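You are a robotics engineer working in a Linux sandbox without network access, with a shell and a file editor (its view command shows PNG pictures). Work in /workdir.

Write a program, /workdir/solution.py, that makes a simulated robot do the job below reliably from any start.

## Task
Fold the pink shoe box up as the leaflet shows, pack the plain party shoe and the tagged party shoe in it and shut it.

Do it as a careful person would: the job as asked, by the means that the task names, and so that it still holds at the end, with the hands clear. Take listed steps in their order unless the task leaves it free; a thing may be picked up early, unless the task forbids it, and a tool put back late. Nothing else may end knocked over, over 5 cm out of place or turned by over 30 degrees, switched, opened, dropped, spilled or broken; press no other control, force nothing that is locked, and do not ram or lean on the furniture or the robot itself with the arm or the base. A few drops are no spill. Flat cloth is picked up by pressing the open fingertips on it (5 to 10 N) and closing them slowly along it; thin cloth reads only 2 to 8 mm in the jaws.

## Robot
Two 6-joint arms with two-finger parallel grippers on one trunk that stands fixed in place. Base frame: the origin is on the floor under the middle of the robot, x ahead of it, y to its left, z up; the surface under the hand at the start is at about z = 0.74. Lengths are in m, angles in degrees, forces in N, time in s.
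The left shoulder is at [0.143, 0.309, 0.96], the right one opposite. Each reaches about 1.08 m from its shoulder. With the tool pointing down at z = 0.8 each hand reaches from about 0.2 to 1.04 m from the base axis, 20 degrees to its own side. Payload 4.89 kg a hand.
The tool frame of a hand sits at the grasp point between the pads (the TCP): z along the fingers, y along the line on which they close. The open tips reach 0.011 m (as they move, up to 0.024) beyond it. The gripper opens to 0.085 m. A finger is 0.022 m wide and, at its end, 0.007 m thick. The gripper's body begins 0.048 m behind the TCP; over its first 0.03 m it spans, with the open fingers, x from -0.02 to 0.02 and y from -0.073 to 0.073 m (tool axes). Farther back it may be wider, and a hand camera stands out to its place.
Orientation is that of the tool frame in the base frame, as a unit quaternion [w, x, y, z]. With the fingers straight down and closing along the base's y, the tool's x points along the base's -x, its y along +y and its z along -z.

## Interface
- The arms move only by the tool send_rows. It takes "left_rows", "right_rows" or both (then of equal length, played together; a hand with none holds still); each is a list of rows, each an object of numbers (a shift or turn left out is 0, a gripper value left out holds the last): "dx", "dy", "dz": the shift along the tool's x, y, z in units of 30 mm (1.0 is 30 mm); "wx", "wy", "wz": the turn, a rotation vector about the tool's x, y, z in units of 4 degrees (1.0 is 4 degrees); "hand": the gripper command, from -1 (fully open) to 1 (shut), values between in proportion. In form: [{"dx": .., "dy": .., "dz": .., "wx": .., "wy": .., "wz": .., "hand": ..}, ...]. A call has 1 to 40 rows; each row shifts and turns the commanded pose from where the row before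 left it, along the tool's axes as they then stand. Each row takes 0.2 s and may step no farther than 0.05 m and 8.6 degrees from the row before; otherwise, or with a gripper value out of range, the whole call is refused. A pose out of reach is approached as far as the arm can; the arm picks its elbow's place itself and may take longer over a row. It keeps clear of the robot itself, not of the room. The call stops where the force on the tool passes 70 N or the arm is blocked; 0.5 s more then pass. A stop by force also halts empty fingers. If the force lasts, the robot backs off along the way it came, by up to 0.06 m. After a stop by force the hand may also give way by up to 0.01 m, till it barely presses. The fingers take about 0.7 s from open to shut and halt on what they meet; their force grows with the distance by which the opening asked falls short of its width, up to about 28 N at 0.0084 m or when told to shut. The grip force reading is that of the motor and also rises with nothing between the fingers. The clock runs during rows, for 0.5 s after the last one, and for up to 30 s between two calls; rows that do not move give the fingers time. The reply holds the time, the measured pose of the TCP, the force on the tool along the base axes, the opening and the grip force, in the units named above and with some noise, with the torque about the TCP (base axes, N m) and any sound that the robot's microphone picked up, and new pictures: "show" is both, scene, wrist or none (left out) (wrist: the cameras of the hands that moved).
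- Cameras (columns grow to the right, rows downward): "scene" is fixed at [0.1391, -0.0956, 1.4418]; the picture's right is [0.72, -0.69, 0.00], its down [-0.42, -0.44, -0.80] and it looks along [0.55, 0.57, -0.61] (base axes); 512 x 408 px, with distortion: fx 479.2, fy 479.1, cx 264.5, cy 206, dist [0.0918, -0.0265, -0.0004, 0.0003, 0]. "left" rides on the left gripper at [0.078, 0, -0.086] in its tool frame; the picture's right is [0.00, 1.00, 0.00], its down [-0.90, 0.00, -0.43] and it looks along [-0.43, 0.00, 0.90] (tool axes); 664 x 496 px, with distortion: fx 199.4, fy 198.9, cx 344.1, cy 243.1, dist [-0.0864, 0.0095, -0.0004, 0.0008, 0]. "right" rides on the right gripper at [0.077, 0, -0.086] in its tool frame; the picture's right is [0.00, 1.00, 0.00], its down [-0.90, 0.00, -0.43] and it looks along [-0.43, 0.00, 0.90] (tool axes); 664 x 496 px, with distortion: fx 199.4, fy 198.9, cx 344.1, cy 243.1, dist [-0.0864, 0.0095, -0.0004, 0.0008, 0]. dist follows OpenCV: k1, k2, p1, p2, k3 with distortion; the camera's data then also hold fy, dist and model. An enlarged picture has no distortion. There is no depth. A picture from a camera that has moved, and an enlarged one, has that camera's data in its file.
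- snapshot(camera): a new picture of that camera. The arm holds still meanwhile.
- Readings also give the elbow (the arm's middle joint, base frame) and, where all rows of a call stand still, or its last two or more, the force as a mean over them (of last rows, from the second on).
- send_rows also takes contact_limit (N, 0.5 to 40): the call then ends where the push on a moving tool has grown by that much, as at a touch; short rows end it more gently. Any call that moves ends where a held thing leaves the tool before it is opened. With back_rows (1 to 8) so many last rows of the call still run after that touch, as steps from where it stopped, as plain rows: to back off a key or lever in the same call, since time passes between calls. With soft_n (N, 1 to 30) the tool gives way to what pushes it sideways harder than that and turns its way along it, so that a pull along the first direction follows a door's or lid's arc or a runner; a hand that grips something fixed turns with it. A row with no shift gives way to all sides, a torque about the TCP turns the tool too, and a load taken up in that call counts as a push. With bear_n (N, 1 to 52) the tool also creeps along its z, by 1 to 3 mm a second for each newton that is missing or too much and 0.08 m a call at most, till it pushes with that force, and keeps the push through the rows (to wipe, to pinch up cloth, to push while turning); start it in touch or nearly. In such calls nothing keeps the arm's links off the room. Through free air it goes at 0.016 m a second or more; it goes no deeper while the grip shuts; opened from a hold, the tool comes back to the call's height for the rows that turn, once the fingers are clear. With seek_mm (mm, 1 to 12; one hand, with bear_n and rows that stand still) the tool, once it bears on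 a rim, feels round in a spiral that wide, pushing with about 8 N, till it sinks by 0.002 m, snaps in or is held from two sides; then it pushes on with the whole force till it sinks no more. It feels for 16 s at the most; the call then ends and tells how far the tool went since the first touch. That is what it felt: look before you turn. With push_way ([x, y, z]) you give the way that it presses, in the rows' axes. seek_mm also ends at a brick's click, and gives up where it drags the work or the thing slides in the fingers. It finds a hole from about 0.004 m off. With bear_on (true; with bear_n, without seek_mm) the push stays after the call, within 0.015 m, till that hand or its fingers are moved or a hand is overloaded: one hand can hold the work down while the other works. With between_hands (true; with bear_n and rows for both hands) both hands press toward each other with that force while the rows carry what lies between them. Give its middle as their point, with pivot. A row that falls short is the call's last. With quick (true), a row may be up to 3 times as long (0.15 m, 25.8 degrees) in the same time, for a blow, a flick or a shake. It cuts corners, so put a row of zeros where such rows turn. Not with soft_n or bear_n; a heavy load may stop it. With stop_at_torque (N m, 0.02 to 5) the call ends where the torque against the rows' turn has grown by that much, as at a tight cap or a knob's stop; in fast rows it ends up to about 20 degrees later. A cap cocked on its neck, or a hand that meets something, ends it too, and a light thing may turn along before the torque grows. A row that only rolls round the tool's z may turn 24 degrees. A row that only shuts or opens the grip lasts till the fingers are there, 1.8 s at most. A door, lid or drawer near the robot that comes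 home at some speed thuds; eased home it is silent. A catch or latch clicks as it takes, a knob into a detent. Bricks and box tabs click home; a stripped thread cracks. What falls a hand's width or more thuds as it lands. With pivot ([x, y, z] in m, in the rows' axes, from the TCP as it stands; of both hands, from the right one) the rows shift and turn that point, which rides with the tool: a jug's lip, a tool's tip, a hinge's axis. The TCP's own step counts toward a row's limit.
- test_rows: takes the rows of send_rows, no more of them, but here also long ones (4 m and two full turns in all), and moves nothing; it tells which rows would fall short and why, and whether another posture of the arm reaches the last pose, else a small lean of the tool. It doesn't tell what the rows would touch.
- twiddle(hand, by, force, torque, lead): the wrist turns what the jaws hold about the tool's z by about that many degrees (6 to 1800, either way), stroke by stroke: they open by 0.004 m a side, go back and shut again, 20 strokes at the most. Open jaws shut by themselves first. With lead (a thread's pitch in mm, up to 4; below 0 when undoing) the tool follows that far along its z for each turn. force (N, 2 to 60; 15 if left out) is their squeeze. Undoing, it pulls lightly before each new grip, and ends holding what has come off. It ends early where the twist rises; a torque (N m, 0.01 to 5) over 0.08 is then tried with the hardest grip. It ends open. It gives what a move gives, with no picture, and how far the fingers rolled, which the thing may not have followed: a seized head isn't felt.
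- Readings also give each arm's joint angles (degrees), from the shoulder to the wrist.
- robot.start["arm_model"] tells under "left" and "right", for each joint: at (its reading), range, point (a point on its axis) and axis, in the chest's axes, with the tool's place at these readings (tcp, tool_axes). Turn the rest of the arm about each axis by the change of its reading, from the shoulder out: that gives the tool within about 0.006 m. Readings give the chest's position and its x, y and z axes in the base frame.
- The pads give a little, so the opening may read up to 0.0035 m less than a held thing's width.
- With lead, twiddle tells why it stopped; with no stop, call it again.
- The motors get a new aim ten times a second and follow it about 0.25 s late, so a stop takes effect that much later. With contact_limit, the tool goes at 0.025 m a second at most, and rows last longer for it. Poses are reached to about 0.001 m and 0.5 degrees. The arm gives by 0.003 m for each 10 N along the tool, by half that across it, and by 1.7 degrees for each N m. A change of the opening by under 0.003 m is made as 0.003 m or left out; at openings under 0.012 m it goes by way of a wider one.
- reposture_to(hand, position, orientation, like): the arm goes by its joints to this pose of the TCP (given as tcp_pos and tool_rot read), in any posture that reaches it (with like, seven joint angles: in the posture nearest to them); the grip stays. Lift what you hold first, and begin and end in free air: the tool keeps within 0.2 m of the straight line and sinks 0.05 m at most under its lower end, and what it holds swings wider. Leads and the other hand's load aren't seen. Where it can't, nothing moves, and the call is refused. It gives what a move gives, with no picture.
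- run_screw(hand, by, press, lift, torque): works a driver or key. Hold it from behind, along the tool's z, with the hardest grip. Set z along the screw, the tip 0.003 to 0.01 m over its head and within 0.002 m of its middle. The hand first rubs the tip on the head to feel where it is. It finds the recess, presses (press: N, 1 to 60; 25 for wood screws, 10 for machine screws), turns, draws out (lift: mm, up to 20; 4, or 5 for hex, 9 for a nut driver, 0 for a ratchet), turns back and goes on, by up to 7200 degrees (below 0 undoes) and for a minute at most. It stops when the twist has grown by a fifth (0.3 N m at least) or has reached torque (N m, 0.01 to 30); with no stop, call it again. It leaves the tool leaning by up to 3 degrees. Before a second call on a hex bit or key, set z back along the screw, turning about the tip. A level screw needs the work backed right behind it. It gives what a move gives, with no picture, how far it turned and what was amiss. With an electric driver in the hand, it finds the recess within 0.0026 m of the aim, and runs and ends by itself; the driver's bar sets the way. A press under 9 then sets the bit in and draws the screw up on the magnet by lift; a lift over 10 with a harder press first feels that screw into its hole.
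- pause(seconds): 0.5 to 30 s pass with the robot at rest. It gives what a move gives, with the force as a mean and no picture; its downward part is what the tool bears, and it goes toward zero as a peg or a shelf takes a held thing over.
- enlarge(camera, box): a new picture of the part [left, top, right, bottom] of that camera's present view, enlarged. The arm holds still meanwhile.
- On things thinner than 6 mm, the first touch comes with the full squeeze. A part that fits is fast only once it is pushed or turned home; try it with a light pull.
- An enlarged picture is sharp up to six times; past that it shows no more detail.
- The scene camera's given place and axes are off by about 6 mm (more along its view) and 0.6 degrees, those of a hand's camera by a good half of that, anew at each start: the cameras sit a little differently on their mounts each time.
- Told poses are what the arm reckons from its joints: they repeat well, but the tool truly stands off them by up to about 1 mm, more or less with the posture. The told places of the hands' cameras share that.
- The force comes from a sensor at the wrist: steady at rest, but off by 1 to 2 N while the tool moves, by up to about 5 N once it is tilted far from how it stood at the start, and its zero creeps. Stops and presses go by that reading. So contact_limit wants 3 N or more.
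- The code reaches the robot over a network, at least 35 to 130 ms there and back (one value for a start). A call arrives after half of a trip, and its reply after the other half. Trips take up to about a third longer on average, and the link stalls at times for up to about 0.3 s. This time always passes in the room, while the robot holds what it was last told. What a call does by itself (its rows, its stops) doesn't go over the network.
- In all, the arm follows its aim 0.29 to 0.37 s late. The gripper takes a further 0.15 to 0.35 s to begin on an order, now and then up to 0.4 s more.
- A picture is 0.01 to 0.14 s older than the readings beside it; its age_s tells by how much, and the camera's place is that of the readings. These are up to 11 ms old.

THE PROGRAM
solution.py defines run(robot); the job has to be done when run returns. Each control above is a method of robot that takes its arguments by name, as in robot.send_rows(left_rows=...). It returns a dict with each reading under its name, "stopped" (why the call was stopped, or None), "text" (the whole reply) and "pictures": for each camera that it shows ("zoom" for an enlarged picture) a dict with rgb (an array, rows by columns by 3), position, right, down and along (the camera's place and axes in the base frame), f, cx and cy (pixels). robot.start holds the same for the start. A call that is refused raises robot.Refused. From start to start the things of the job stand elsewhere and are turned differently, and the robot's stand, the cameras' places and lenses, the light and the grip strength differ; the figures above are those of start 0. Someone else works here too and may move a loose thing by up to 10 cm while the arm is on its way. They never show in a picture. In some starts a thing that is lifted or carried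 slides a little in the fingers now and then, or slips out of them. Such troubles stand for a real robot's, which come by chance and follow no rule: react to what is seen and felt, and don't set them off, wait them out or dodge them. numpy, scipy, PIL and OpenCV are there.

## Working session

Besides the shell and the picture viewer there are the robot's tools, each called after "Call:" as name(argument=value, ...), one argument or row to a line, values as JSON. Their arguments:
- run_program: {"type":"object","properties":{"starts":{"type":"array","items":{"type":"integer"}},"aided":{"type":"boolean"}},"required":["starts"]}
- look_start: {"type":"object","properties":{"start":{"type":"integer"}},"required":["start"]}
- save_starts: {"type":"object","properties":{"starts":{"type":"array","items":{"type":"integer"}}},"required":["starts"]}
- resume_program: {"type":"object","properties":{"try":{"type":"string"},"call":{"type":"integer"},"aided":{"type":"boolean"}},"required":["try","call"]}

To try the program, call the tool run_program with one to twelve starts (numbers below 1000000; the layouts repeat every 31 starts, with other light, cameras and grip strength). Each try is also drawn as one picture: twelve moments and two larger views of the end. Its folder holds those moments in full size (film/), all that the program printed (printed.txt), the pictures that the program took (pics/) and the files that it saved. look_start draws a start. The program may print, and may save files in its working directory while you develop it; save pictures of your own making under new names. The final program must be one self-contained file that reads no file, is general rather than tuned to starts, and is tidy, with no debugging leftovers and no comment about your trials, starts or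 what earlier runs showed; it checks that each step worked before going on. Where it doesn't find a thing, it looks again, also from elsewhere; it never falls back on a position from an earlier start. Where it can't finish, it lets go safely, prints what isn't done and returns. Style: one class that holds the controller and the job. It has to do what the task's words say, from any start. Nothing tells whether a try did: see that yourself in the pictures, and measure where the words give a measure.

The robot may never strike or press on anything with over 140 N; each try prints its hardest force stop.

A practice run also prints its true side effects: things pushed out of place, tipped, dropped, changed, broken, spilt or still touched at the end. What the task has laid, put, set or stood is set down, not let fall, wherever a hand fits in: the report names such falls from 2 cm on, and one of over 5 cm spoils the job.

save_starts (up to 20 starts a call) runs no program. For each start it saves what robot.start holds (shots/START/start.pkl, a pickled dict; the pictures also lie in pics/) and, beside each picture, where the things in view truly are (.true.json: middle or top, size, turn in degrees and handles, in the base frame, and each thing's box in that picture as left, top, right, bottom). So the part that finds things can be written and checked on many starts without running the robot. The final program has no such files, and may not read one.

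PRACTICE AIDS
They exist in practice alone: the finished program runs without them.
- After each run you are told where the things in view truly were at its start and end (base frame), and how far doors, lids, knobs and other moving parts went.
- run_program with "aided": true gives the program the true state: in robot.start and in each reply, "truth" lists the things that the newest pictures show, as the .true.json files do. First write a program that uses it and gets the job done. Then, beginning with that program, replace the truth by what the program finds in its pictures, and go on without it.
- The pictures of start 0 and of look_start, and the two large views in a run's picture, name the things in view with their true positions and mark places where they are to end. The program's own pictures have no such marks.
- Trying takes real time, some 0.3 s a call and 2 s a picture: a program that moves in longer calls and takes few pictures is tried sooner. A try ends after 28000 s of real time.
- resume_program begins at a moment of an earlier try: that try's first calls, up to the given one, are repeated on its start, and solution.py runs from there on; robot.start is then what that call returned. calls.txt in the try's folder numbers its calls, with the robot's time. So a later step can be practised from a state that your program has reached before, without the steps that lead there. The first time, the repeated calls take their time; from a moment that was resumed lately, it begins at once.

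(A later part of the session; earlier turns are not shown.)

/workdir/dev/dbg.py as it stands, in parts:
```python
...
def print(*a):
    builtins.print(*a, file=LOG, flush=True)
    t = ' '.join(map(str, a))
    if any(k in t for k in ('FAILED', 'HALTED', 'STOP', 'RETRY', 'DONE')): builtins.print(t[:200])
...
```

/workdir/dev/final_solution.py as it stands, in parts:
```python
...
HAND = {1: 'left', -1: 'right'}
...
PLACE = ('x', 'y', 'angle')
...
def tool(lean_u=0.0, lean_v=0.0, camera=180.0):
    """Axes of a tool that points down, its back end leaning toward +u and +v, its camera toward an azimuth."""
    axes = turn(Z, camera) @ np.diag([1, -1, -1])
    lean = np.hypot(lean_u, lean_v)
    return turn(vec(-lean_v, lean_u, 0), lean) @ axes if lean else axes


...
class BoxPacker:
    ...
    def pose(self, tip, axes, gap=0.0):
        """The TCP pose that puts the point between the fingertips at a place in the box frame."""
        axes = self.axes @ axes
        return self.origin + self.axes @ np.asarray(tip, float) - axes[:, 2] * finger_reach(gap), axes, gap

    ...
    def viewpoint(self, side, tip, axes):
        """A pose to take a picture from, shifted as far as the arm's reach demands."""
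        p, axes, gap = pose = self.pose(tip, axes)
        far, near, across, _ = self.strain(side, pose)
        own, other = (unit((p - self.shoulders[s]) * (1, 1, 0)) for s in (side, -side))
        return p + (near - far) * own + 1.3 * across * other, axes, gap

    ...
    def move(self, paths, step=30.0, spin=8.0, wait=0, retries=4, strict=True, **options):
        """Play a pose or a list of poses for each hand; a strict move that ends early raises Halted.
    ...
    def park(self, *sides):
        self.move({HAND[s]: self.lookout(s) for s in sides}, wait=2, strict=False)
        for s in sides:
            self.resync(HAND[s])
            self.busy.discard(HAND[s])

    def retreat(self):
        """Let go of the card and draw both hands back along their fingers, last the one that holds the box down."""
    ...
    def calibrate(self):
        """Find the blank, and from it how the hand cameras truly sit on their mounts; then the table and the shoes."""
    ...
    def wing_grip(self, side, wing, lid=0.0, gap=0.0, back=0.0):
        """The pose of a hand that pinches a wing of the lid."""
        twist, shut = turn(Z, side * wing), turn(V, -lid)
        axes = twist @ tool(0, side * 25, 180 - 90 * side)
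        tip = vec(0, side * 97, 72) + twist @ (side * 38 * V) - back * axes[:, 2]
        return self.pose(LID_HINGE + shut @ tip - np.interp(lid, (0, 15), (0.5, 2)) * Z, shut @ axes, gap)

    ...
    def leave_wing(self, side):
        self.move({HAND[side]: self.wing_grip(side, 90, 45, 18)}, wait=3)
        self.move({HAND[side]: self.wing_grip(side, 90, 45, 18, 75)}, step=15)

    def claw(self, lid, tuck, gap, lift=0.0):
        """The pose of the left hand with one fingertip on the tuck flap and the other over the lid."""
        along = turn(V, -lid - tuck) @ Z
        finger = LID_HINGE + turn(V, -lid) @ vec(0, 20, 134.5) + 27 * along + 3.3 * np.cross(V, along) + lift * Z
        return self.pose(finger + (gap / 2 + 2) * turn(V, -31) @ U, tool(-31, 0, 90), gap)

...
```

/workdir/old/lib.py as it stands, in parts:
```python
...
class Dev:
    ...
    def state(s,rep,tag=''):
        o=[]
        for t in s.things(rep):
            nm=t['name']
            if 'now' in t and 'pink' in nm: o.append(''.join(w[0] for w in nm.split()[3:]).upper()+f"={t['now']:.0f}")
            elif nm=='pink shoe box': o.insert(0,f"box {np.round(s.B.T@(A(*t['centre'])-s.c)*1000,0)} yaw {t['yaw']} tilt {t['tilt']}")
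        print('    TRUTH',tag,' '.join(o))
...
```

```bash
cd /workdir/dev; cat core.py; cat probe2.txt; cat mk.py; cat dbg.py
```

```text
"""Folds the shoe box from its flat blank, packs both shoes and shuts it.

Lengths are in mm, angles in degrees. The box frame has u from the front wall toward the lid, v to the left and z up
from the table; a side is 1 for left and -1 for right.
"""
import re
from contextlib import suppress
from itertools import product

import cv2
import numpy as np
from scipy.spatial.transform import Rotation

HAND = {1: 'left', -1: 'right'}
HANDS = tuple(HAND.values())
U, V, Z = np.eye(3)
TABLE = 740.0
PLACE = ('x', 'y', 'angle')
LID_HINGE = np.array([70.5, 0, 64.3])
FLAPS, EARS_OUT, LID, TUCK = (-70, 70, -241, 241), (-132, 135, -185, 185), (132, 250, -150, 150), (250, 323, -92, 92)
TRAY = (-80, 230, -170, 170)


def vec(*x):
    return np.array(x, float)


def unit(v):
    return np.asarray(v, float) / np.linalg.norm(v)


def sin(a):
    return np.sin(np.radians(a))


def cos(a):
    return np.cos(np.radians(a))


def wrap(a):
    return (a + 180) % 360 - 180


def turn(axis, degrees):
    return cv2.Rodrigues(unit(axis) * np.radians(degrees))[0]


def tool(lean_u=0.0, lean_v=0.0, camera=180.0):
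    """Axes of a tool that points down, its back end leaning toward +u and +v, its camera toward an azimuth."""
    axes = turn(Z, camera) @ np.diag([1, -1, -1])
    lean = np.hypot(lean_u, lean_v)
    return turn(vec(-lean_v, lean_u, 0), lean) @ axes if lean else axes


def swing(first, last, count):
    """Orientations from one to another on which the camera never faces ahead, where the wrist has its stop."""
    ends = []
    for axes in (first, last):
        across = np.cross(-Z, axes[:, 2])
        lean = across * np.arctan2(np.linalg.norm(across), -axes[2, 2]) / max(np.linalg.norm(across), 1e-9)
        x = Rotation.from_rotvec(-lean).apply(axes[:, 0])
        ends.append([*lean, np.arctan2(x[1], x[0]) % (2 * np.pi)])
    way = np.linspace(*ends, count + 1)
    return Rotation.from_rotvec(way[:, :3]) * Rotation.from_rotvec(way[:, 3:] * Z) * Rotation.from_rotvec(np.pi * U)


def place_of(state):
    return vec(*(state[key] for key in PLACE))


def finger_reach(gap):
    """How far the fingertips reach beyond the TCP at an opening."""
    return np.sqrt(57.5 ** 2 - (gap / 2 - 5.7) ** 2) - 33.3


def at_box(place):
    """Whether a shoe's place in the box frame is in, on or close by the box."""
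    return abs(place[1]) < 170 and place[0] < 70


def behind_heel(place):
    """A shoe's place, shifted back to where the camera of the hand that takes it stands out."""
    return place - 70 * vec(cos(place[3]), sin(place[3]), 0, 0, 0)


class Halted(RuntimeError):
    """A move ended before its goal."""


#CLASS
class Core:
    def __init__(self, robot):
        self.robot = robot
        self.now = robot.start
        self.aim, self.clicks = {}, 0
        self.gap = {h: min(85.0, self.width(h)) for h in HANDS}
        for h in HANDS:
            self.resync(h)
        self.state = dict.fromkeys(PLACE + tuple(PANELS), 0.0)
        self.loose, self.busy = set(), set()
        self.shoulders = {side: 1000 * np.add(self.now['arm_model'][h]['point'][0], self.now['chest position'])
                          for side, h in HAND.items()}
        self.table = dict(left=np.inf, right=-np.inf, origin=self.origin, axes=self.axes)
        self.shoes, self.packed = {}, None
        self.greys = {h: [] for h in HANDS}

    # Moving the hands

    @property
    def origin(self):
        return vec(self.state['x'], self.state['y'], TABLE)

    @property
    def axes(self):
        return turn(Z, self.state['angle'])

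    def measured(self, h):
        w, x, y, z = self.now[h + '_tool_rot']
        return 1000 * np.array(self.now[h + '_tcp_pos']), Rotation.from_quat([x, y, z, w]).as_matrix()

    def resync(self, h):
        self.aim[h] = self.measured(h)

    def width(self, h):
        return 1000 * self.now[h + '_gripper_width']

    def tip(self, h):
        p, axes = self.measured(h)
        return self.axes.T @ (p + axes[:, 2] * finger_reach(self.width(h)) - self.origin)

    def force(self, h):
        return self.axes.T @ np.array(self.now[h + '_force'])

    def pose(self, tip, axes, gap=0.0):
        """The TCP pose that puts the point between the fingertips at a place in the box frame."""
        axes = self.axes @ axes
        return self.origin + self.axes @ np.asarray(tip, float) - axes[:, 2] * finger_reach(gap), axes, gap

    def strain(self, side, pose):
        """By how much a wrist is too far from its shoulder, too near to it or to the other one, and too far out.

        Beyond the table's left edge is a wall, and beyond its right edge a bench with things on it.
        """
        p, axes, _ = pose
        centre, across = (p - 242 * axes[:, 2] - self.shoulders[s] for s in (side, -side))
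        radius = max(np.hypot(*centre[:2]), 134)
        aside = turn(Z, np.degrees(np.arctan2(centre[1], centre[0]) + side * np.arcsin(134 / radius))) @ V
        wrist = centre + 100 * unit(np.cross(aside, axes[:, 2])) + 134 * side * aside
        _, v, z = (self.shoulders[side] + wrist - self.table['origin']) @ self.table['axes']
        out = max(v + 76 - self.table['left'], min(self.table['right'] - 165 - v, 205 - z))
        return np.maximum((np.linalg.norm(wrist) - 785, 310 - radius, 325 - np.hypot(*across[:2]), out), 0)

    def easiest(self, side, *ways):
        """Of several places of the fingertips, each with the tool's axes, the first that strains the arm least."""
        tip, axes = min(ways, key=lambda way: self.strain(side, self.pose(*way)).sum())
        return vec(*tip), axes

    def viewpoint(self, side, tip, axes):
        """A pose to take a picture from, shifted as far as the arm's reach demands."""
        p, axes, gap = pose = self.pose(tip, axes)
        far, near, across, _ = self.strain(side, pose)
        own, other = (unit((p - self.shoulders[s]) * (1, 1, 0)) for s in (side, -side))
        return p + (near - far) * own + 1.3 * across * other, axes, gap

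    def rows(self, paths, step, spin):
        """The rows for each hand, and for each row the number of the pose that it heads for."""
        at = {h: self.aim[h] + (self.gap[h],) for h in paths}
        rows, heads = {h: [] for h in paths}, []
        for i, goal in enumerate(dict(zip(paths, poses)) for poses in zip(*paths.values())):
            count = max(1, *(int(np.ceil(np.linalg.norm(goal[h][0] - at[h][0]) / step - 1e-6)) for h in paths))
            while True:
                turns = {h: swing(at[h][1], goal[h][1], count) for h in paths}
                largest = max(np.degrees((r[:-1].inv() * r[1:]).magnitude().max()) for r in turns.values())
                if largest <= spin:
                    break
                count = int(np.ceil(count * largest / spin))
            for h, r in turns.items():
                shifts = r[:-1].inv().apply((goal[h][0] - at[h][0]) / count / 30)
                twists = (r[:-1].inv() * r[1:]).as_rotvec(degrees=True) / 4
                hands = np.clip(1 - 2 * np.linspace(at[h][2], goal[h][2], count + 1)[1:] / 85, -1, 1)
                rows[h] += [dict(zip(('dx', 'dy', 'dz', 'wx', 'wy', 'wz', 'hand'), values))
                            for values in np.column_stack([shifts, twists, hands]).tolist()]
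            at = goal
            heads += [i] * count
        return rows, heads

    def falls_short(self, paths):
        """In how many rows the robot reckons that its arms cannot follow the paths."""
        rows, _ = self.rows(paths, 200, 40)
        text = self.robot.test_rows(**{h + '_rows': r for h, r in rows.items()})['text']
        return sum(len(named.split(',')) for named in re.findall(r'fall short: row ([\d, ]+)', text))

    def move(self, paths, step=30.0, spin=8.0, wait=0, retries=4, strict=True, **options):
        """Play a pose or a list of poses for each hand; a strict move that ends early raises Halted.

        Card that slides between the fingers makes the robot stop as if a load had slipped out, and the move goes on.
        """
        paths = {h: p if isinstance(p, list) else [p] for h, p in paths.items()}
        count = max(map(len, paths.values()))
        paths = {h: p + p[-1:] * (count - len(p)) for h, p in paths.items()}
        rows, heads = self.rows(paths, step, spin)
        for h, p in paths.items():
            rows[h] += [{}] * wait
            self.aim[h], self.gap[h] = p[-1][:2], p[-1][2]
        for i in range(0, len(heads) + wait, 40):
            self.now = self.robot.send_rows(**{h + '_rows': r[i:i + 40] for h, r in rows.items()}, **options)
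            self.clicks += self.now['text'].count('click')
            stop = self.now['stopped'] or ''
            if stop or 'short by' in self.now['text']:
                row = re.search(r'row (\d+)', stop)
                head = heads[min(i + int(row.group(1)) - 1, len(heads) - 1)] if row else 0
                for h, p in paths.items():
                    self.resync(h)
                    self.gap[h] = p[head][2]
                if retries and 'left the tool' in stop:
                    rest = {h: p[head:] for h, p in paths.items()}
                    return self.move(rest, step, spin, wait, retries - 1, strict, **options)
                if strict:
                    raise Halted(stop or 'a pose is out of reach')
                return

    def grip(self, h, gap, wait=2):
        self.move({h: self.aim[h] + (gap,)}, wait=wait)

    def shift(self, h, by, **options):
        """Shift a hand that may be pressing on something, and take its aim anew in free air."""
        self.move({h: (self.aim[h][0] + self.axes @ by, self.aim[h][1], self.gap[h])}, strict=False, **options)
        self.resync(h)
        self.busy.discard(h)

    def dwell(self, seconds):
        self.now = self.robot.pause(seconds=seconds)

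    def bear(self, h, newtons, seconds, stay=False):
        """Push straight down with a force, and again if the push is cut short."""
        for _ in range(4):
            self.now = self.robot.send_rows(**{h + '_rows': [{}] * round(5 * seconds)}, bear_n=newtons, bear_on=stay,
                                            push_way=(self.aim[h][1].T @ -Z).tolist())
            self.clicks += self.now['text'].count('click')
            self.resync(h)
            if not self.now['stopped']:
                break

    def press(self, h, tip, axes, newtons):
        """Set the fingertips on a flat part of the card and leave them pressing there."""
        self.move({h: self.pose(tip + 30 * Z, axes)}, step=25, wait=1)
        self.resync(h)
        self.move({h: self.pose(tip + 8 * Z, axes)}, step=25)
        self.bear(h, newtons, 1.6, stay=True)
        self.busy.add(h)

    def lookout(self, side):
        """The pose from which a hand's camera overlooks the box."""
        return self.viewpoint(side, (-10 - 25 * side, 170 * side, 275), tool(-18 - 4 * side))

    def park(self, *sides):
        self.move({HAND[s]: self.lookout(s) for s in sides}, wait=2, strict=False)
        for s in sides:
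            self.resync(HAND[s])
            self.busy.discard(HAND[s])

    def retreat(self):
        """Let go of the card and draw both hands back along their fingers, last the one that holds the box down."""
        for h in sorted(HANDS, key=lambda h: h in self.busy):
            self.resync(h)
            if self.tip(h)[2] < 240:
                p, axes = self.aim[h]
                gap = self.width(h) + 14 * (self.width(h) > 1)
                self.move({h: (p - 3 * axes[:, 2], axes, min(gap, 85))}, wait=3, strict=False)
                self.shift(h, -110 * axes[:, 2] @ self.axes)
                self.shift(h, max(0, 275 - self.tip(h)[2]) * Z)
        self.park(1, -1)
def probe(names, left, right, show=False):
    rows, heads = d.rows({'left': left, 'right': right}, 200, 40)
    t = d.robot.test_rows(**{h + '_rows': r for h, r in rows.items()})['text']
    if show: print(len(heads), t[:900])
    out = []
    for m in re.finditer(r'(\w)\w+ hand would fall short: row ([\d, ]+).*?\(row (\d+): (.*?); short by ([\d.]+)', t):
        h, rs, r, w, s = m.groups()
        out.append(f"{h}:{','.join(dict.fromkeys(names[heads[int(x) - 1]] for x in rs.replace(',', ' ').split()))}:{'B' if 'body' in w else 'A' if 'other' in w else 'J' if 'joint' in w else w[:20]}{1000 * float(s):.0f}")
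    return ' '.join(out) or 'ok'
def lid_probe(g, way, show=False):
    d.state.update(zip(PLACE, g))
    W = lambda s, *a: d.wing_grip(s, *a)
    look = d.viewpoint(1, (-150, 120, 190), tool(-50, 8, 150)); claw = d.claw(45, 47, 50); hov = d.pose((-100, 50, 210), tool(-31, 0, 90), 50)
    steps = [('w0', W(1, 90, 0), W(-1, 90, 0)), ('w45', W(1, 90, 45), W(-1, 90, 45)), ('lb', W(1, 90, 45, 18, 75), W(-1, 90, 45)), ('look', look, W(-1, 90, 45)),
             ('hov', hov, W(-1, 90, 45)), ('claw', claw, W(-1, 90, 45))]
    steps += [(n, claw, p) for n, p in way()]
    return probe(*map(list, zip(*steps)), show)
def old():
    stop = tool(8, -10, min(330, 352 - d.state['angle']))
    return [(f'b{b}', d.wing_grip(-1, 90, 45, 18, b)) for b in (30, 45, 60, 75)] + [('r1', d.pose((-90, -200, 140), tool(-33, -18, 200))), ('r2', d.pose((20, -200, 150), tool(0, -8, 270))),
        *((f's{i}', d.pose(tip, stop)) for i, tip in enumerate(((115, -170, 110), (105, -10, 60), (80, -10, 38))))]
"""mk.py [RUN MARK] <<body : builds a dev solution.py"""
import sys,pickle,re
def parts():
    top=cls=''
    for f in ('core','vision','steps'):
        a,b=open(f'/workdir/dev/{f}.py').read().split('#CLASS\n'); top+=a.replace('#TOP\n',''); cls+=b+'\n\n'
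    return top,cls
def source(): return ''.join(parts())
if __name__=='__main__':
    import numpy as np
    s=source()+open('/workdir/dev/dbg.py').read()+'class J(Debug, Steps): pass\ndef run(robot):\n    d = J(Spy(robot))\n'
    if len(sys.argv)>2:
        s+=f"    d.__dict__.update(pickle.loads({open(f'/workdir/runs/{sys.argv[1]}/m_{sys.argv[2]}.pkl','rb').read()!r}))\n"
    body=sys.stdin.read() or "for step in 'calibrate walls right_side left_side shoes_in shut'.split():\n    getattr(d, step)(); d.mark(step)\nprint('DONE')\n"
    s+='    try:\n'+''.join('        '+l+'\n' for l in body.splitlines())+'    except RuntimeError as e:\n        print("FAILED", e); d.mark("failed")\n'
    open('/workdir/solution.py','w').write(s); compile(s,'s','exec')
#END
import pickle
np.set_printoptions(precision=1, suppress=True, linewidth=220)
SHORT = {'front wall': 'front', 'back wall': 'back', 'lid': 'lid', 'tuck flap': 'tuck'}
for _h in HANDS:
    SHORT.update({f'{_h} {a}': f'{_h} {b}' for a, b in (('front ear',) * 2, ('back ear',) * 2, ('lid wing', 'wing'), ('outer wall', 'outer'), ('wall top', 'top'), ('inner wall', 'inner'))})
def abbr(n): return ''.join(w[0] for w in n.split()).upper()
import builtins
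LOG = open('log.txt', 'w')
def print(*a):
    builtins.print(*a, file=LOG, flush=True)
    t = ' '.join(map(str, a))
    if any(k in t for k in ('FAILED', 'HALTED', 'STOP', 'RETRY', 'DONE')): builtins.print(t[:200])
class Spy:
    def __init__(s, robot): s.r = robot; s.start = robot.start; s.n = 0; s.Refused = robot.Refused; s.truth = {}; s.take(robot.start)
    def take(s, rep):
        t = rep.get('truth') or []
        for x in (t['things'] if isinstance(t, dict) else t): s.truth[x['name']] = dict(x, n=s.n)
    def __getattr__(s, k):
        f = getattr(s.r, k)
        def g(**kw):
            out = f(**kw); s.n += 1; s.take(out); return out
        return g
class Debug:
    verbose = False; angs = False
    def fresh(s): return {k: t for k, t in s.robot.truth.items() if t['n'] >= s.robot.n - 1}
    def true_state(s):
        out = {}
        for k, t in s.fresh().items():
            if k == 'pink shoe box': out.update(x=1000 * t['centre'][0], y=1000 * t['centre'][1], angle=t['yaw'] + 90)
            elif k[14:] in SHORT and 'now' in t: out[SHORT[k[14:]]] = t['now']
        return out
    def view(s, h, picture):
        v = super().view(h, picture); v['raw'] = picture; v['width'] = s.width(h); return v
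    def keep(s, views, **kw):
        raw = [(v['hand'], v.get('width', 85), dict(v['raw'], rgb=cv2.imencode('.png', v['raw']['rgb'])[1])) for v in views]
        pickle.dump(dict(views=raw, prior=s.state, loose=s.loose, busy=s.busy, table=s.table, shoes=s.shoes, packed=s.packed, greys=s.greys, truth=s.true_state(), things=s.fresh(), **kw), open(f"{'s' if 'place' in kw else 'b'}_{s.robot.n:03d}.pkl", 'wb'))
    def note(s, views, scans, state, counts):
        t = s.true_state(); out = f'[{s.robot.n}] look {counts[:, 0].sum()}/{counts[:, 1].sum()} min{(counts[:, 0] / (counts[:, 1] + 1)).min():.2f}'
        out += f" d{s.axes.T[:2, :2] @ vec(state['x'] - s.state['x'], state['y'] - s.state['y'])}"
        if 'x' in t: out += f" ERR{s.axes.T[:2, :2] @ vec(state['x'] - t['x'], state['y'] - t['y'])} {state['angle'] - t['angle']:.1f}"
        out += ''.join(f" {abbr(k)}={state[k]:.0f}" + (f'({t[k]:.0f})' if k in t else '') for k in sorted(s.loose | set(scans)) if k in scans or abs(state[k] - t.get(k, state[k])) > 8)
        print(' '.join(out.split())); s.keep(views, scans=scans, state=state)
    def note_shoe(s, views, score, place):
        out = f'[{s.robot.n}] shoe {score:.2f} {s.in_box(place)}'
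        for k, t in s.fresh().items():
            e = turn(Z, t['yaw']).T @ (place[:3] + turn(Z, place[3]) @ turn(V, place[4]) @ (20 * Z) - 1000 * vec(*t['centre'])) if 'party shoe' in k else None
            if e is not None and np.abs(e).max() < 50: out += f" ERR{k[:5]}{e} {wrap(place[3] - t['yaw']):.0f} t{t['tilt']}"
        print(' '.join(out.split())); s.keep(views, place=place)
    def note_slip(s, h, view, place, best, score):
        pl = s.in_base([place])[0]; out = f'[{s.robot.n}] slip {best} {score:.2f}'
        for k, t in s.fresh().items():
            e = turn(Z, pl[3]).T @ (1000 * vec(*t['centre']) - pl[:3]) if 'party shoe' in k else None
            if e is not None and np.abs(e).max() < 70 and abs(e[1]) < 30: out += f" TRUE{e} t{t['tilt']}"
        print(out); s.keep([view], place=pl, slip=best)
    def move(s, paths, *a, tag='', **kw):
        n = s.clicks
        if 'front' in s.table:
            for h, ps in paths.items():
                side = 1 if h == 'left' else -1; worst = (999,)
                for p, R, _ in ps if isinstance(ps, list) else [ps]:
                    W = p - 242 * R[:, 2]; x, y, _ = W - vec(60, 420 * side, 0)
                    o = turn(Z, np.degrees(np.arctan2(y, x) + side * np.arcsin(134 / np.hypot(x, y)))) @ V
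                    w = (W + 100 * unit(np.cross(o, R[:, 2])) + 127 * side * o - s.table['origin']) @ s.table['axes']
                    beyond = s.table['right'] - w[1]
                    c = s.table['left'] - w[1] if side > 0 else min(max(60 - beyond, w[2] - 64, s.table['front'] + 270 - w[0]), max(240 - beyond, w[2] - 156, s.table['front'] + 270 - w[0]))
                    worst = min(worst, (round(c), tuple(w.round().tolist())))
                if worst[0] < (70 if side > 0 else 90): print(f'[{s.robot.n}] NEAR {h}', *worst)
        try: super().move(paths, *a, **kw)
        except Halted:
            s.say('HALTED'); raise
        if s.clicks > n: tag += ' CLICK'
        if tag or ((s.now['stopped'] or 'short by' in s.now['text']) and 'contact_limit' not in kw) or s.verbose: s.say(tag, paths)
    def say(s, tag, hs=HANDS):
        out = f"[{s.robot.n}] {tag}"
        for h in hs:
            if s.tip(h)[2] > 260: continue
            e = s.axes.T @ (s.measured(h)[0] - s.aim[h][0])
            out += f" |{h[0]} {s.tip(h).round()} F{s.force(h).round()} w{s.width(h):.1f}" + (f" err{e.round()}" if np.abs(e).max() > 2.5 else '')
        if s.now['stopped']: out += ' STOP ' + str(s.now['stopped'])[8:230]
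        for l in s.now['text'].split('\n'):
            if 'sound' in l or 'heard' in l or 'short' in l or 'reach' in l: out += ' ## ' + l[:150]
        print(' '.join(out.replace('. ', ' ').replace('.]', ']').split()))
    def ang(s, tag=''):
        if not s.angs: return
        s.robot.snapshot(camera='scene'); t = s.true_state(); out = ''
        if 'x' in t: out = f"box{s.axes.T[:2, :2] @ vec(t['x'] - s.state['x'], t['y'] - s.state['y'])} {t['angle'] - s.state['angle']:.0f}"
        print('   T', tag, out, ' '.join(f'{abbr(k)}={v:.0f}' for k, v in sorted(t.items()) if k not in PLACE and abs(v - s.state[k]) > 2.5))
    def achieve(s, step, done, failure):
        def check():
            ok = done()
            if not ok: print(f'[{s.robot.n}] RETRY', failure)
            return ok
        super().achieve(step, check, failure)
    def shoe_truth(s, tag=''):
        print('   S', tag, *[f"{k[:5]}{((1000 * vec(*x['centre']) - s.origin) @ s.axes).round()} h{wrap(x['yaw'] - s.state['angle']):.0f} t{x['tilt']} z{x['foot_top_z']}" for k, x in s.fresh().items() if 'party' in k])
    def heights(s):
        if not s.angs: return
        s.robot.snapshot(camera='scene'); t = s.fresh()
        print('   H', *[f"{abbr(k[14:]) or 'base'}{((1000 * vec(*x['centre']) - s.origin) @ s.axes).round()}{x.get('now', '')}" for k, x in t.items() if k[14:] in ('', 'tuck flap', 'lid', 'right lid wing', 'front wall', 'back wall', 'left inner wall') and 'pink' in k], f'w{s.width("left"):.1f}')
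    def mark(s, tag):
        print(f'=== {tag} [{s.robot.n}] t={s.now["clock"]:.0f}')
        pickle.dump(dict(state=s.state, loose=s.loose, busy=s.busy, table=s.table, shoes=s.shoes, packed=s.packed, greys=s.greys), open(f'm_{tag}.pkl', 'wb'))
```

```bash
cd /workdir/dev; cat > /tmp/body.txt <<'EOF'
d.calibrate()
d.verbose = True
def trial(g):
    d.state.update(zip(PLACE, g))
    print('PLACE', g)
    both = lambda *poses: {h: [d.wing_grip(side, *p) for p in poses] for side, h in HAND.items()}
    try:
        d.move({h: d.pose((0, side * 190, 220), tool(0, side * 15, 180 - 60 * side), 50) for side, h in HAND.items()})
        d.move(both((0, 0, 50, 70), (0, 0, 50)), step=30)
        d.move(both(*((a,) for a in np.linspace(0, 95, 6))), spin=8)
        d.move(both(*((np.interp(a, (30, 45), (95, 90)), a) for a in range(0, 46, 15))), spin=6)
        d.leave_wing(1)
        d.move({'left': d.viewpoint(1, (-150, 120, 190), tool(-50, 8, 150))}, wait=2)
        d.move({'left': [d.pose((-100, 50, 210), tool(-31, 0, 90), 50), d.claw(45, 47, 50, 20)]})
        d.move({'left': d.claw(45, 47, 50)}, step=8, wait=1)
        d.robot.snapshot(camera='scene')
        d.leave_wing(-1)
        print('free', d.now['text'][:1500])
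        stop = tool(8, -10, min(330, 352 - d.state['angle']))
        d.move({'right': [d.pose((-90, -200, 140), tool(-33, -18, 200)), d.pose((20, -200, 150), tool(0, -8, 270)), *(d.pose(tip, stop) for tip in ((115, -170, 110), (105, -10, 60)))]})
        d.move({'right': [d.pose((105, -10, 60), stop), d.pose((105, -60, 190), tool(0, -10, 300))]})
        d.park(-1)
        print('DONE ok', g)
    except Halted as e:
        print('FAILED', g, d.now['text'][:2000])
        d.robot.snapshot(camera='scene'); d.robot.snapshot(camera='right'); d.robot.snapshot(camera='left')
    d.retreat()
for g in ([(622, 189, -29)] if d.state['x'] < 9999 else []):
    trial(g)
trial((652, 234, -25))
EOF
python3 mk.py < /tmp/body.txt; sed -n 378,392p ../runs/125_start485/calls.txt | cut -c1-300; ls ../runs/125_start485 ../runs/125_start485/film
```

```text
378 827.2 s send_rows
379 829.4 s send_rows
380 829.5 s snapshot
381 832.8 s send_rows
382 834.4 s send_rows
383 836.0 s send_rows
384 837.2 s send_rows
385 838.8 s send_rows
386 840.4 s send_rows
387 841.4 s send_rows
388 843.0 s send_rows
389 844.0 s send_rows
390 845.2 s send_rows
391 848.8 s send_rows
392 851.1 s send_rows
../runs/125_start485:
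calls.txt
film
film.png
pics
printed.txt
solution.py

../runs/125_start485/film:
00_0s.png
01_31s.png
02_74s.png
03_110s.png
04_140s.png
05_198s.png
06_251s.png
07_369s.png
08_461s.png
09_572s.png
10_794s.png
11_855s.png
```

Call:
run_program(
  starts=[20,0],
)

```text
start 20: the program ran to its end; ended at 115 s after 61 calls; force stops 0; side effects: none; picture: runs/127_start20/film.png
truly, at the start (base frame, m): pink shoe box middle [0.372, 0.426, 0.741], turned -67.0 degrees; plain party shoe middle [0.619, 0.697, 0.76], turned 2.0 degrees; pink shoe box inside top [0.375, 0.427, 0.743], turned -67.0 degrees; tagged party shoe middle [0.578, 0.189, 0.76], turned 2.0 degrees; steel shank middle [0.665, -0.027, 0.779], turned 180.0 degrees; leather sole middle [0.625, -0.105, 0.782], turned 180.0 degrees; sole rest middle [0.625, -0.08, 0.77], turned -180.0 degrees; pink shoe box right inner wall middle [0.454, 0.233, 0.741], turned to 0.0 degrees (shut 90.0, open 0.0); unsoled court shoe middle [0.625, -0.229, 0.83], turned -180.0 degrees; pink shoe box left inner wall middle [0.29, 0.618, 0.741], turned to 0.0 degrees (shut 90.0, open 0.0); pink shoe box right wall top middle [0.44, 0.265, 0.741], turned to 0.0 degrees (shut 90.0, open 0.0); pink shoe box left wall top middle [0.303, 0.587, 0.741], turned to 0.0 degrees (shut 90.0, open 0.0); pink shoe box left back ear middle [0.41, 0.59, 0.741], turned to 0.0 degrees (shut 90.0, open 0.0); pink shoe box right outer wall middle [0.427, 0.297, 0.741], turned to 0.0 degrees (shut 90.0, open 0.0); pink shoe box left outer wall middle [0.317, 0.555, 0.741], turned to 0.0 degrees (shut 90.0, open 0.0); pink shoe box right back ear middle [0.516, 0.34, 0.741], turned to 0.0 degrees (shut 90.0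, open 0.0)
truly, at the end (base frame, m): pink shoe box middle [0.372, 0.426, 0.741], turned -67.0 degrees; plain party shoe middle [0.619, 0.697, 0.76], turned 2.0 degrees; pink shoe box inside top [0.375, 0.427, 0.743], turned -67.0 degrees; tagged party shoe middle [0.578, 0.189, 0.76], turned 2.0 degrees; leaflet middle [0.84, 0.485, 0.873], turned -92.0 degrees; steel shank middle [0.665, -0.027, 0.779], turned 180.0 degrees; pink shoe box right lid wing middle [0.604, 0.394, 0.741], turned to 0.0 degrees (shut 90.0, open 0.0); leather sole middle [0.625, -0.105, 0.782], turned 180.0 degrees; pink shoe box tuck flap middle [0.643, 0.541, 0.741], turned to -0.0 degrees (shut 90.0, open 0.0); sole rest middle [0.625, -0.08, 0.77], turned -180.0 degrees; pink shoe box lid middle [0.555, 0.504, 0.741], turned to -0.0 degrees (shut 90.0, open 0.0); pink shoe box right back ear middle [0.516, 0.34, 0.741], turned to 0.0 degrees (shut 90.0, open 0.0); pink shoe box right inner wall middle [0.454, 0.233, 0.741], turned to 0.0 degrees (shut 90.0, open 0.0); unsoled court shoe middle [0.625, -0.229, 0.83], turned -180.0 degrees; pink shoe box back wall middle [0.464, 0.465, 0.741], turned to -0.0 degrees (shut 90.0, open 0.0); pink shoe box right wall top middle [0.44, 0.265, 0.741], turned to 0.0 degrees (shut 90.0, open 0.0)
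truly, parts that move: pink shoe box right inner wall turns from 90 (shut) to 0 (open) degrees: 0 at the start, 0 to 0 on the way, 0 at the end; pink shoe box left inner wall turns from 90 (shut) to 0 (open) degrees: 0 at the start, 0 to 0 on the way, 0 at the end; pink shoe box right wall top turns from 90 (shut) to 0 (open) degrees: 0 at the start, 0 to 0 on the way, 0 at the end; pink shoe box left wall top turns from 90 (shut) to 0 (open) degrees: 0 at the start, 0 to 0 on the way, 0 at the end; pink shoe box left back ear turns from 90 (shut) to 0 (open) degrees: 0 at the start, 0 to 0 on the way, 0 at the end; pink shoe box right outer wall turns from 90 (shut) to 0 (open) degrees: 0 at the start, 0 to 0 on the way, 0 at the end; pink shoe box left outer wall turns from 90 (shut) to 0 (open) degrees: 0 at the start, 0 to 0 on the way, 0 at the end; pink shoe box right back ear turns from 90 (shut) to 0 (open) degrees: 0 at the start, 0 to 0 on the way, 0 at the end
[29] HALTED |l [-28 21 177] F[ 2 1 -0] w50.0 |r [-18 -96 90] F[ 2 1 -5] w18.1 ## right hand out of reach, approached as far as the arm can: row 1 (row 1: the arm would meet the robot's body; short by 
FAILED (622, 189, -29) clock: 64.6
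left_tcp_pos: [0.5982, 0.2261, 0.9347]
left_tool_rot: [0.231, 0.83, 0.488, 0.136]
left_force: [2.4, -0.6, -0.5]
left_ft_torque: [0.05, 0.25, -0.05]
left_gripper_widt
[51] HALTED |l [-29 21 176] F[ 3 0 -0] w50.4 |r [-65 -97 107] F[ 2 1 -5] w18.1 ## right hand out of reach, approached as far as the arm can: row 5 (row 5: the arm would meet the robot's body; short by
FAILED (652, 234, -25) clock: 103.2
left_tcp_pos: [0.6252, 0.2693, 0.9338]
left_tool_rot: [0.225, 0.814, 0.516, 0.143]
left_force: [2.7, -1.0, -0.2]
left_ft_torque: [0.13, 0.28, -0.03]
left_gripper_wi

start 0: the program ran to its end; ended at 111 s after 61 calls; force stops 0; side effects: none; picture: runs/127_start0/film.png
truly, at the start (base frame, m): pink shoe box middle [0.549, 0.478, 0.741], turned -88.0 degrees; plain party shoe middle [0.742, 0.73, 0.76], turned 25.0 degrees; pink shoe box inside top [0.553, 0.478, 0.743], turned -88.0 degrees; tagged party shoe middle [0.647, 0.184, 0.76], turned 17.0 degrees; pink shoe box left outer wall middle [0.543, 0.618, 0.741], turned to 0.0 degrees (shut 90.0, open 0.0); pink shoe box left front ear middle [0.444, 0.61, 0.741], turned to -0.0 degrees (shut 90.0, open 0.0); leather sole middle [0.775, -0.055, 0.782], turned 180.0 degrees; pink shoe box left wall top middle [0.542, 0.652, 0.741], turned to 0.0 degrees (shut 90.0, open 0.0); pink shoe box left inner wall middle [0.541, 0.687, 0.741], turned to 0.0 degrees (shut 90.0, open 0.0); pink shoe box front wall middle [0.448, 0.474, 0.741], turned to 0.0 degrees (shut 90.0, open 0.0); pink shoe box left back ear middle [0.643, 0.617, 0.741], turned to 0.0 degrees (shut 90.0, open 0.0); unsoled court shoe middle [0.775, -0.179, 0.83], turned -180.0 degrees; sole rest middle [0.775, -0.03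, 0.77], turned -180.0 degrees; pink shoe box back wall middle [0.649, 0.482, 0.741], turned to -0.0 degrees (shut 90.0, open 0.0); steel shank middle [0.815, 0.023, 0.779], turned 180.0 degrees; pink shoe box right inner wall middle [0.557, 0.269, 0.741], turned to 0.0 degrees (shut 90.0, open 0.0)
truly, at the end (base frame, m): pink shoe box middle [0.549, 0.478, 0.741], turned -88.0 degrees; plain party shoe middle [0.742, 0.73, 0.76], turned 25.0 degrees; pink shoe box inside top [0.553, 0.478, 0.743], turned -88.0 degrees; tagged party shoe middle [0.647, 0.184, 0.76], turned 17.0 degrees; pink shoe box right back ear middle [0.653, 0.346, 0.741], turned to 0.0 degrees (shut 90.0, open 0.0); pink shoe box right lid wing middle [0.754, 0.365, 0.741], turned to 0.0 degrees (shut 90.0, open 0.0); pink shoe box back wall middle [0.649, 0.482, 0.741], turned to -0.0 degrees (shut 90.0, open 0.0); pink shoe box lid middle [0.748, 0.485, 0.741], turned to -0.0 degrees (shut 90.0, open 0.0); pink shoe box right outer wall middle [0.554, 0.338, 0.741], turned to 0.0 degrees (shut 90.0, open 0.0); leather sole middle [0.775, -0.055, 0.782], turned 180.0 degrees; pink shoe box right wall top middle [0.555, 0.303, 0.741], turned to 0.0 degrees (shut 90.0, open 0.0); pink shoe box tuck flap middle [0.843, 0.489, 0.741], turned to -0.0 degrees (shut 90.0, open 0.0); pink shoe box right inner wall middle [0.557, 0.269, 0.741], turned to 0.0 degrees (shut 90.0, open 0.0); steel shank middle [0.815, 0.023, 0.779], turned 180.0 degrees; sole rest middle [0.775, -0.03, 0.77], turned -180.0 degrees; pink shoe box left lid wing middle [0.745, 0.606, 0.741], turned to 0.0 degrees (shut 90.0, open 0.0)
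truly, parts that move: pink shoe box left outer wall turns from 90 (shut) to 0 (open) degrees: 0 at the start, 0 to 0 on the way, 0 at the end; pink shoe box left front ear turns from 90 (shut) to 0 (open) degrees: -0 at the start, -0 to -0 on the way, -0 at the end; pink shoe box left wall top turns from 90 (shut) to 0 (open) degrees: 0 at the start, 0 to 0 on the way, 0 at the end; pink shoe box left inner wall turns from 90 (shut) to 0 (open) degrees: 0 at the start, 0 to 0 on the way, 0 at the end; pink shoe box front wall turns from 90 (shut) to 0 (open) degrees: 0 at the start, 0 to 0 on the way, 0 at the end; pink shoe box left back ear turns from 90 (shut) to 0 (open) degrees: 0 at the start, 0 to 0 on the way, 0 at the end; pink shoe box back wall turns from 90 (shut) to 0 (open) degrees: -0 at the start, -0 to -0 on the way, -0 at the end; pink shoe box right inner wall turns from 90 (shut) to 0 (open) degrees: 0 at the start, 0 to 0 on the way, 0 at the end
[29] HALTED |l [-27 22 175] F[-2 1 0] w50.7 |r [-13 -97 89] F[ 2 -2 2] w18.1 ## right hand out of reach, approached as far as the arm can: row 1 (row 1: the arm would meet the robot's body; short by 0
FAILED (622, 189, -29) clock: 62.8
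left_tcp_pos: [0.5992, 0.2264, 0.933]
left_tool_rot: [0.23, 0.83, 0.49, 0.137]
left_force: [-1.4, 1.4, 0.2]
left_ft_torque: [-0.14, -0.12, -0.04]
left_gripper_width:
[51] HALTED |l [-28 20 176] F[-2 0 1] w50.3 |r [-67 -97 107] F[ 2 -2 0] w18.1 ## right hand out of reach, approached as far as the arm can: row 5 (row 5: the arm would meet the robot's body; short by 
FAILED (652, 234, -25) clock: 99.7
left_tcp_pos: [0.6249, 0.2685, 0.9343]
left_tool_rot: [0.225, 0.812, 0.518, 0.144]
left_force: [-1.6, 1.0, 0.9]
left_ft_torque: [-0.08, -0.09, -0.03]
left_gripper_wi
```

```bash
cd /workdir/runs/127_start20; grep -n "out of reach" log.txt | cut -c1-400; grep -n "joint angles\|elbow" log.txt; ls pics | tail -20; cat ../../dev/kin.py
```

```text
15:[29] HALTED |l [-28 21 177] F[ 2 1 -0] w50.0 |r [-18 -96 90] F[ 2 1 -5] w18.1 ## right hand out of reach, approached as far as the arm can: row 1 (row 1: the arm would meet the robot's body; short by 0.004 m and 0.0 degrees)
33:right hand out of reach, approached as far as the arm can: row 1 (row 1: the arm would meet the robot's body; short by 0.004 m and 0.0 degrees)
41:[37] |r [-31 -96 95] F[ 3 4 -4] w31.5 ## right hand out of reach, approached as far as the arm can: row 1 (row 1: the arm would meet the robot's body; short by 0.015 m and 0.0 degrees)
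42:[38] |r [-31 -96 119] F[ 4 4 -10] w31.5 ## right hand out of reach, approached as far as the arm can: row 1 (row 1: the arm would meet the robot's body; short by 0.005 m and 0.0 degrees)
55:[51] HALTED |l [-29 21 176] F[ 3 0 -0] w50.4 |r [-65 -97 107] F[ 2 1 -5] w18.1 ## right hand out of reach, approached as far as the arm can: row 5 (row 5: the arm would meet the robot's body; short by 0.013 m and 0.0 degrees)
73:right hand out of reach, approached as far as the arm can: row 5 (row 5: the arm would meet the robot's body; short by 0.013 m and 0.0 degrees)
80:[58] |r [-65 -97 107] F[ 2 1 -5] w31.9 ## right hand out of reach, approached as far as the arm can: row 1 (row 1: the arm would meet the robot's body; short by 0.003 m and 0.0 degrees)
81:[59] |r [-74 -96 111] F[ 3 2 -6] w31.5 ## right hand out of reach, approached as far as the arm can: row 1 (row 1: the arm would meet the robot's body; short by 0.018 m and 0.0 degrees)
82:[60] |r [-74 -97 135] F[ 3 2 -7] w31.5 ## right hand out of reach, approached as far as the arm can: row 1 (row 1: the arm would meet the robot's body; short by 0.003 m and 0.0 degrees)
23:left_joint angles: [-0.1, 9.4, 0.0, 126.9, 164.1, 75.4, -115.5]
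24:left_elbow: [0.1302, 0.413, 1.379]
31:right_joint angles: [55.9, 55.7, 0.0, 84.4, 153.5, 159.2, 76.0]
32:right_elbow: [0.251, -0.1249, 1.199]
63:left_joint angles: [-4.7, 11.1, 0.0, 124.8, 163.4, 75.2, -116.2]
64:left_elbow: [0.1421, 0.4201, 1.3769]
71:right_joint angles: [58.9, 58.1, 0.0, 76.4, 150.7, 159.3, 72.8]
72:right_elbow: [0.2411, -0.1071, 1.184]
017_right.json
017_right.png
020_right.json
020_right.png
035_scene.json
035_scene.png
038_scene.json
038_scene.png
039_right.json
039_right.png
040_left.json
040_left.png
062_scene.json
062_scene.png
065_scene.json
065_scene.png
066_right.json
066_right.png
067_left.json
067_left.png
"vectorised reach model and recorded pose sequences per stage (box frame)"
from data import *
ST=start(10)
class Rec:
    class Refused(Exception): pass
    def __init__(s): s.start=ST; s.rows=[]; s.tag=''; s.stop=None
    def place(s,d):
        s.p={};s.R={};s.g={}
        for side,h in HAND.items(): s.p[h],s.R[h],s.g[h]=d.lookout(side); d.aim[h]=s.p[h],s.R[h]; d.gap[h]=0
        d.now=s.reply()
    def reply(s,stopped=None,text=''):
        r={'stopped':stopped,'text':text,'clock':0}
        for h in HANDS:
            x,y,z,w=Rotation.from_matrix(s.R[h]).as_quat(); r.update({h+'_tcp_pos':s.p[h]/1000,h+'_tool_rot':[w,x,y,z],h+'_gripper_width':s.g[h]/1000,h+'_force':[0,0,0]})
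        return r
    def pause(s,seconds): return s.reply()
    def send_rows(s,left_rows=None,right_rows=None,**o):
        rows={h:r for h,r in (('left',left_rows),('right',right_rows)) if r}
        for i in range(len(next(iter(rows.values())))):
            for h,r in rows.items():
                g=lambda *k:vec(*[r[i].get(x,0) for x in k])
                s.p[h]=s.p[h]+s.R[h]@g('dx','dy','dz')*30; s.R[h]=s.R[h]@Rotation.from_rotvec(g('wx','wy','wz')*4,degrees=True).as_matrix()
                if 'hand' in r[i]: s.g[h]=(1-r[i]['hand'])*42.5
            s.rows.append([(s.p[h].copy(),s.R[h].copy(),s.g[h]) for h in HANDS])
        return s.reply(text='click' if 'bear_n' in o else '')
class Dry(Steps):
    def say(s,*a,**k): pass
    ang=heights=shoe_truth=say
    def snap(s,h): return None
    def falls_short(s,paths): return False
    def locate(s,*a,**k): return s.state
    def find_shoe(s,views,places,*a,**k): return None
    def excess(s,*a): return 0
    def slip(s,*a): return 0
    def look(s,*a): return []
    def hover_over(s,side,place): return place,s.lean,0
    def width(s,h):
        w=super().width(h); return w or s.thick
NS['print']=lambda *a,**k:None
def record(f,**state):
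    r=Rec(); d=Dry.__new__(Dry); d.arrange=lambda *a,**k:None; d.thick=3; d.lean=0; Steps.__init__(d,r); d.state.update(x=600,y=0,angle=-30,**state); r.place(d); f(d)
    P=np.array([[(h[0]-d.origin)@d.axes for h in row] for row in r.rows]); R=np.array([[d.axes.T@h[1] for h in row] for row in r.rows])
    keep=[0]
    for i in range(1,len(P)):
        if np.abs(P[i]-P[keep[-1]]).max()>15 or np.abs(R[i]-R[keep[-1]]).max()>.07: keep.append(i)
    return P[keep],R[keep]
def un(v): return v/np.linalg.norm(v,axis=-1,keepdims=True)
def arm(side,p,R):
    b=vec(60,420*side,960); z=R[:,:,2]; x=R[:,:,0]; y=R[:,:,1]; W=p-242*z; d=W-b; r=np.hypot(d[:,0],d[:,1])
    phi=np.arctan2(d[:,1],d[:,0])+side*np.arcsin(np.minimum(134/r,1)); f=np.stack([np.cos(phi),np.sin(phi),0*phi],1); o=np.cross(Z,f)
    a5=-un(np.cross(o,z)); w2=W-100*a5; w1=w2+127*side*o
    rho=((w2-b)*f).sum(1); hh=w2[:,2]-960; L=np.hypot(rho,hh); Lc=np.clip(L,40,816.9)
    al=np.arctan2(hh,rho)+np.arccos(np.clip((425**2+Lc**2-392**2)/(2*425*Lc),-1,1))
    e=b+425*(np.cos(al)[:,None]*f+np.sin(al)[:,None]*Z); sh=b-138*side*o; e0=e-138*side*o; el=e-7*side*o
    caps=[(sh,e0,58),(e0,el,62),(el,w1,45),(w1+40*side*o,w2,48),(w2,W,45),(W-40*z,W+160*z,45),(p-70*z-45*y,p-70*z+45*y,22),(p-100*z,p-100*z+85*x,22),(p-50*z,p+15*z,14)]
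    t=np.linspace(0,1,5)[:,None,None]
    pts=np.concatenate([a+t*(c-a) for a,c,_ in caps]).transpose(1,0,2); rad=np.repeat([c[2] for c in caps],5)
    j6=np.degrees(np.arctan2((x*np.cross(z,-a5)).sum(1),(x*-a5).sum(1))); j6=np.degrees(np.unwrap(np.radians(j6)))
    return pts,rad,dict(far=(817-L).min(),near=(r-280).min(),j6=175-np.abs(j6).max())
def margins(seq,x,y,a,table=None,arms=True):
    P,R=seq; B=turn(Z,a); P=P@B.T+vec(x,y,740); R=B@R; out={}; C=[]
    for i,(side,h) in enumerate(HAND.items()):
        pts,rad,m=arm(side,P[:,i],R[:,i]); C.append(pts); out.update({k+h[0].upper():v for k,v in m.items()})
        if table:
            q=(pts-table['origin'])@table['axes']
            out['leaf'+h[0].upper()]=(np.maximum(np.maximum((519+.725*q[...,2]-(q[...,0]-table['front']))*.81,q[...,2]-265),table['right']+130-q[...,1])-rad).min()
            if side>0: out['wall']=(table['left']-q[...,1]-rad).min()
            else:
                bey=table['right']-q[...,1]; fr=table['front']+270-q[...,0]
                out['bench']=(np.minimum(np.maximum(np.maximum(60-bey,q[...,2]-64),fr),np.maximum(np.maximum(240-bey,q[...,2]-156),fr))-rad).min()
    if arms:
        D=np.linalg.norm(C[0][:,:,None]-C[1][:,None],axis=-1)-rad[:,None]-rad; out['arms']=D.min(); out['links']=min(D[:,:15].min(),D[:,:,:15].min())-45
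    return out
def shoe_stage(side,u,hgt,lean):
    def f(d):
        d.thick=42; d.lean=lean; d.move({HAND[side]:d.holding((40,side*255,12,0,0),tool(-lean))}); d.robot.rows.clear(); d.stow(side,vec(40,side*255,0,0,0),u,hgt); d.park(side)
    return f
def side_stage(side):
    def f(d):
        d.face=lambda side:None
        for end in (1,-1): d.fold_ear(side,end,'lid')
        d.fold_side(side)
    return f
def pinch(d): d.let_go(*d.pinch_front()); d.park(1)
def shut(d): d.fold_tuck(); d.close_lid(); d.is_shut.__func__; 
def stages():
    S=dict(front=record(lambda d:d.raise_front()),pinch=record(pinch,front=88),back=record(lambda d:d.raise_back(),front=88),
      right=record(side_stage(-1)),left=record(side_stage(1)),spread=record(lambda d:d.push_back()),shut=record(shut))
    for lean in (0,30): S[f'plain{lean}']=record(shoe_stage(1,-5,0,lean)); S[f'tag{lean}']=record(shoe_stage(-1,-29,8,lean))
    return S
def fmt(m): return ' '.join(f'{k}={v:.0f}' for k,v in m.items() if v<(25 if k[:2]=='j6' else 50))
def table_of(run): return pickle.load(open(f'/workdir/runs/{run}/m_calibrate.pkl','rb'))
if __name__=='__main__':
    S=stages(); T=table_of('065_start15')['table']
    for k,g in dict(front=(630,35,-30),pinch=(630,35,-30),back=(630,10,-45),right=(640,0,-46),left=(590,-20,-22),plain0=(620,0,-42),plain30=(620,0,-42),spread=(620,0,-42),tag0=(620,0,-42),shut=(575,-10,-22)).items():
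        print(k,len(S[k][0]),fmt(margins(S[k],*g,T)))
    T=table_of('068_start0')['table']
    for k in S: print('0',k,fmt(margins(S[k],549,478,2,T)))
```

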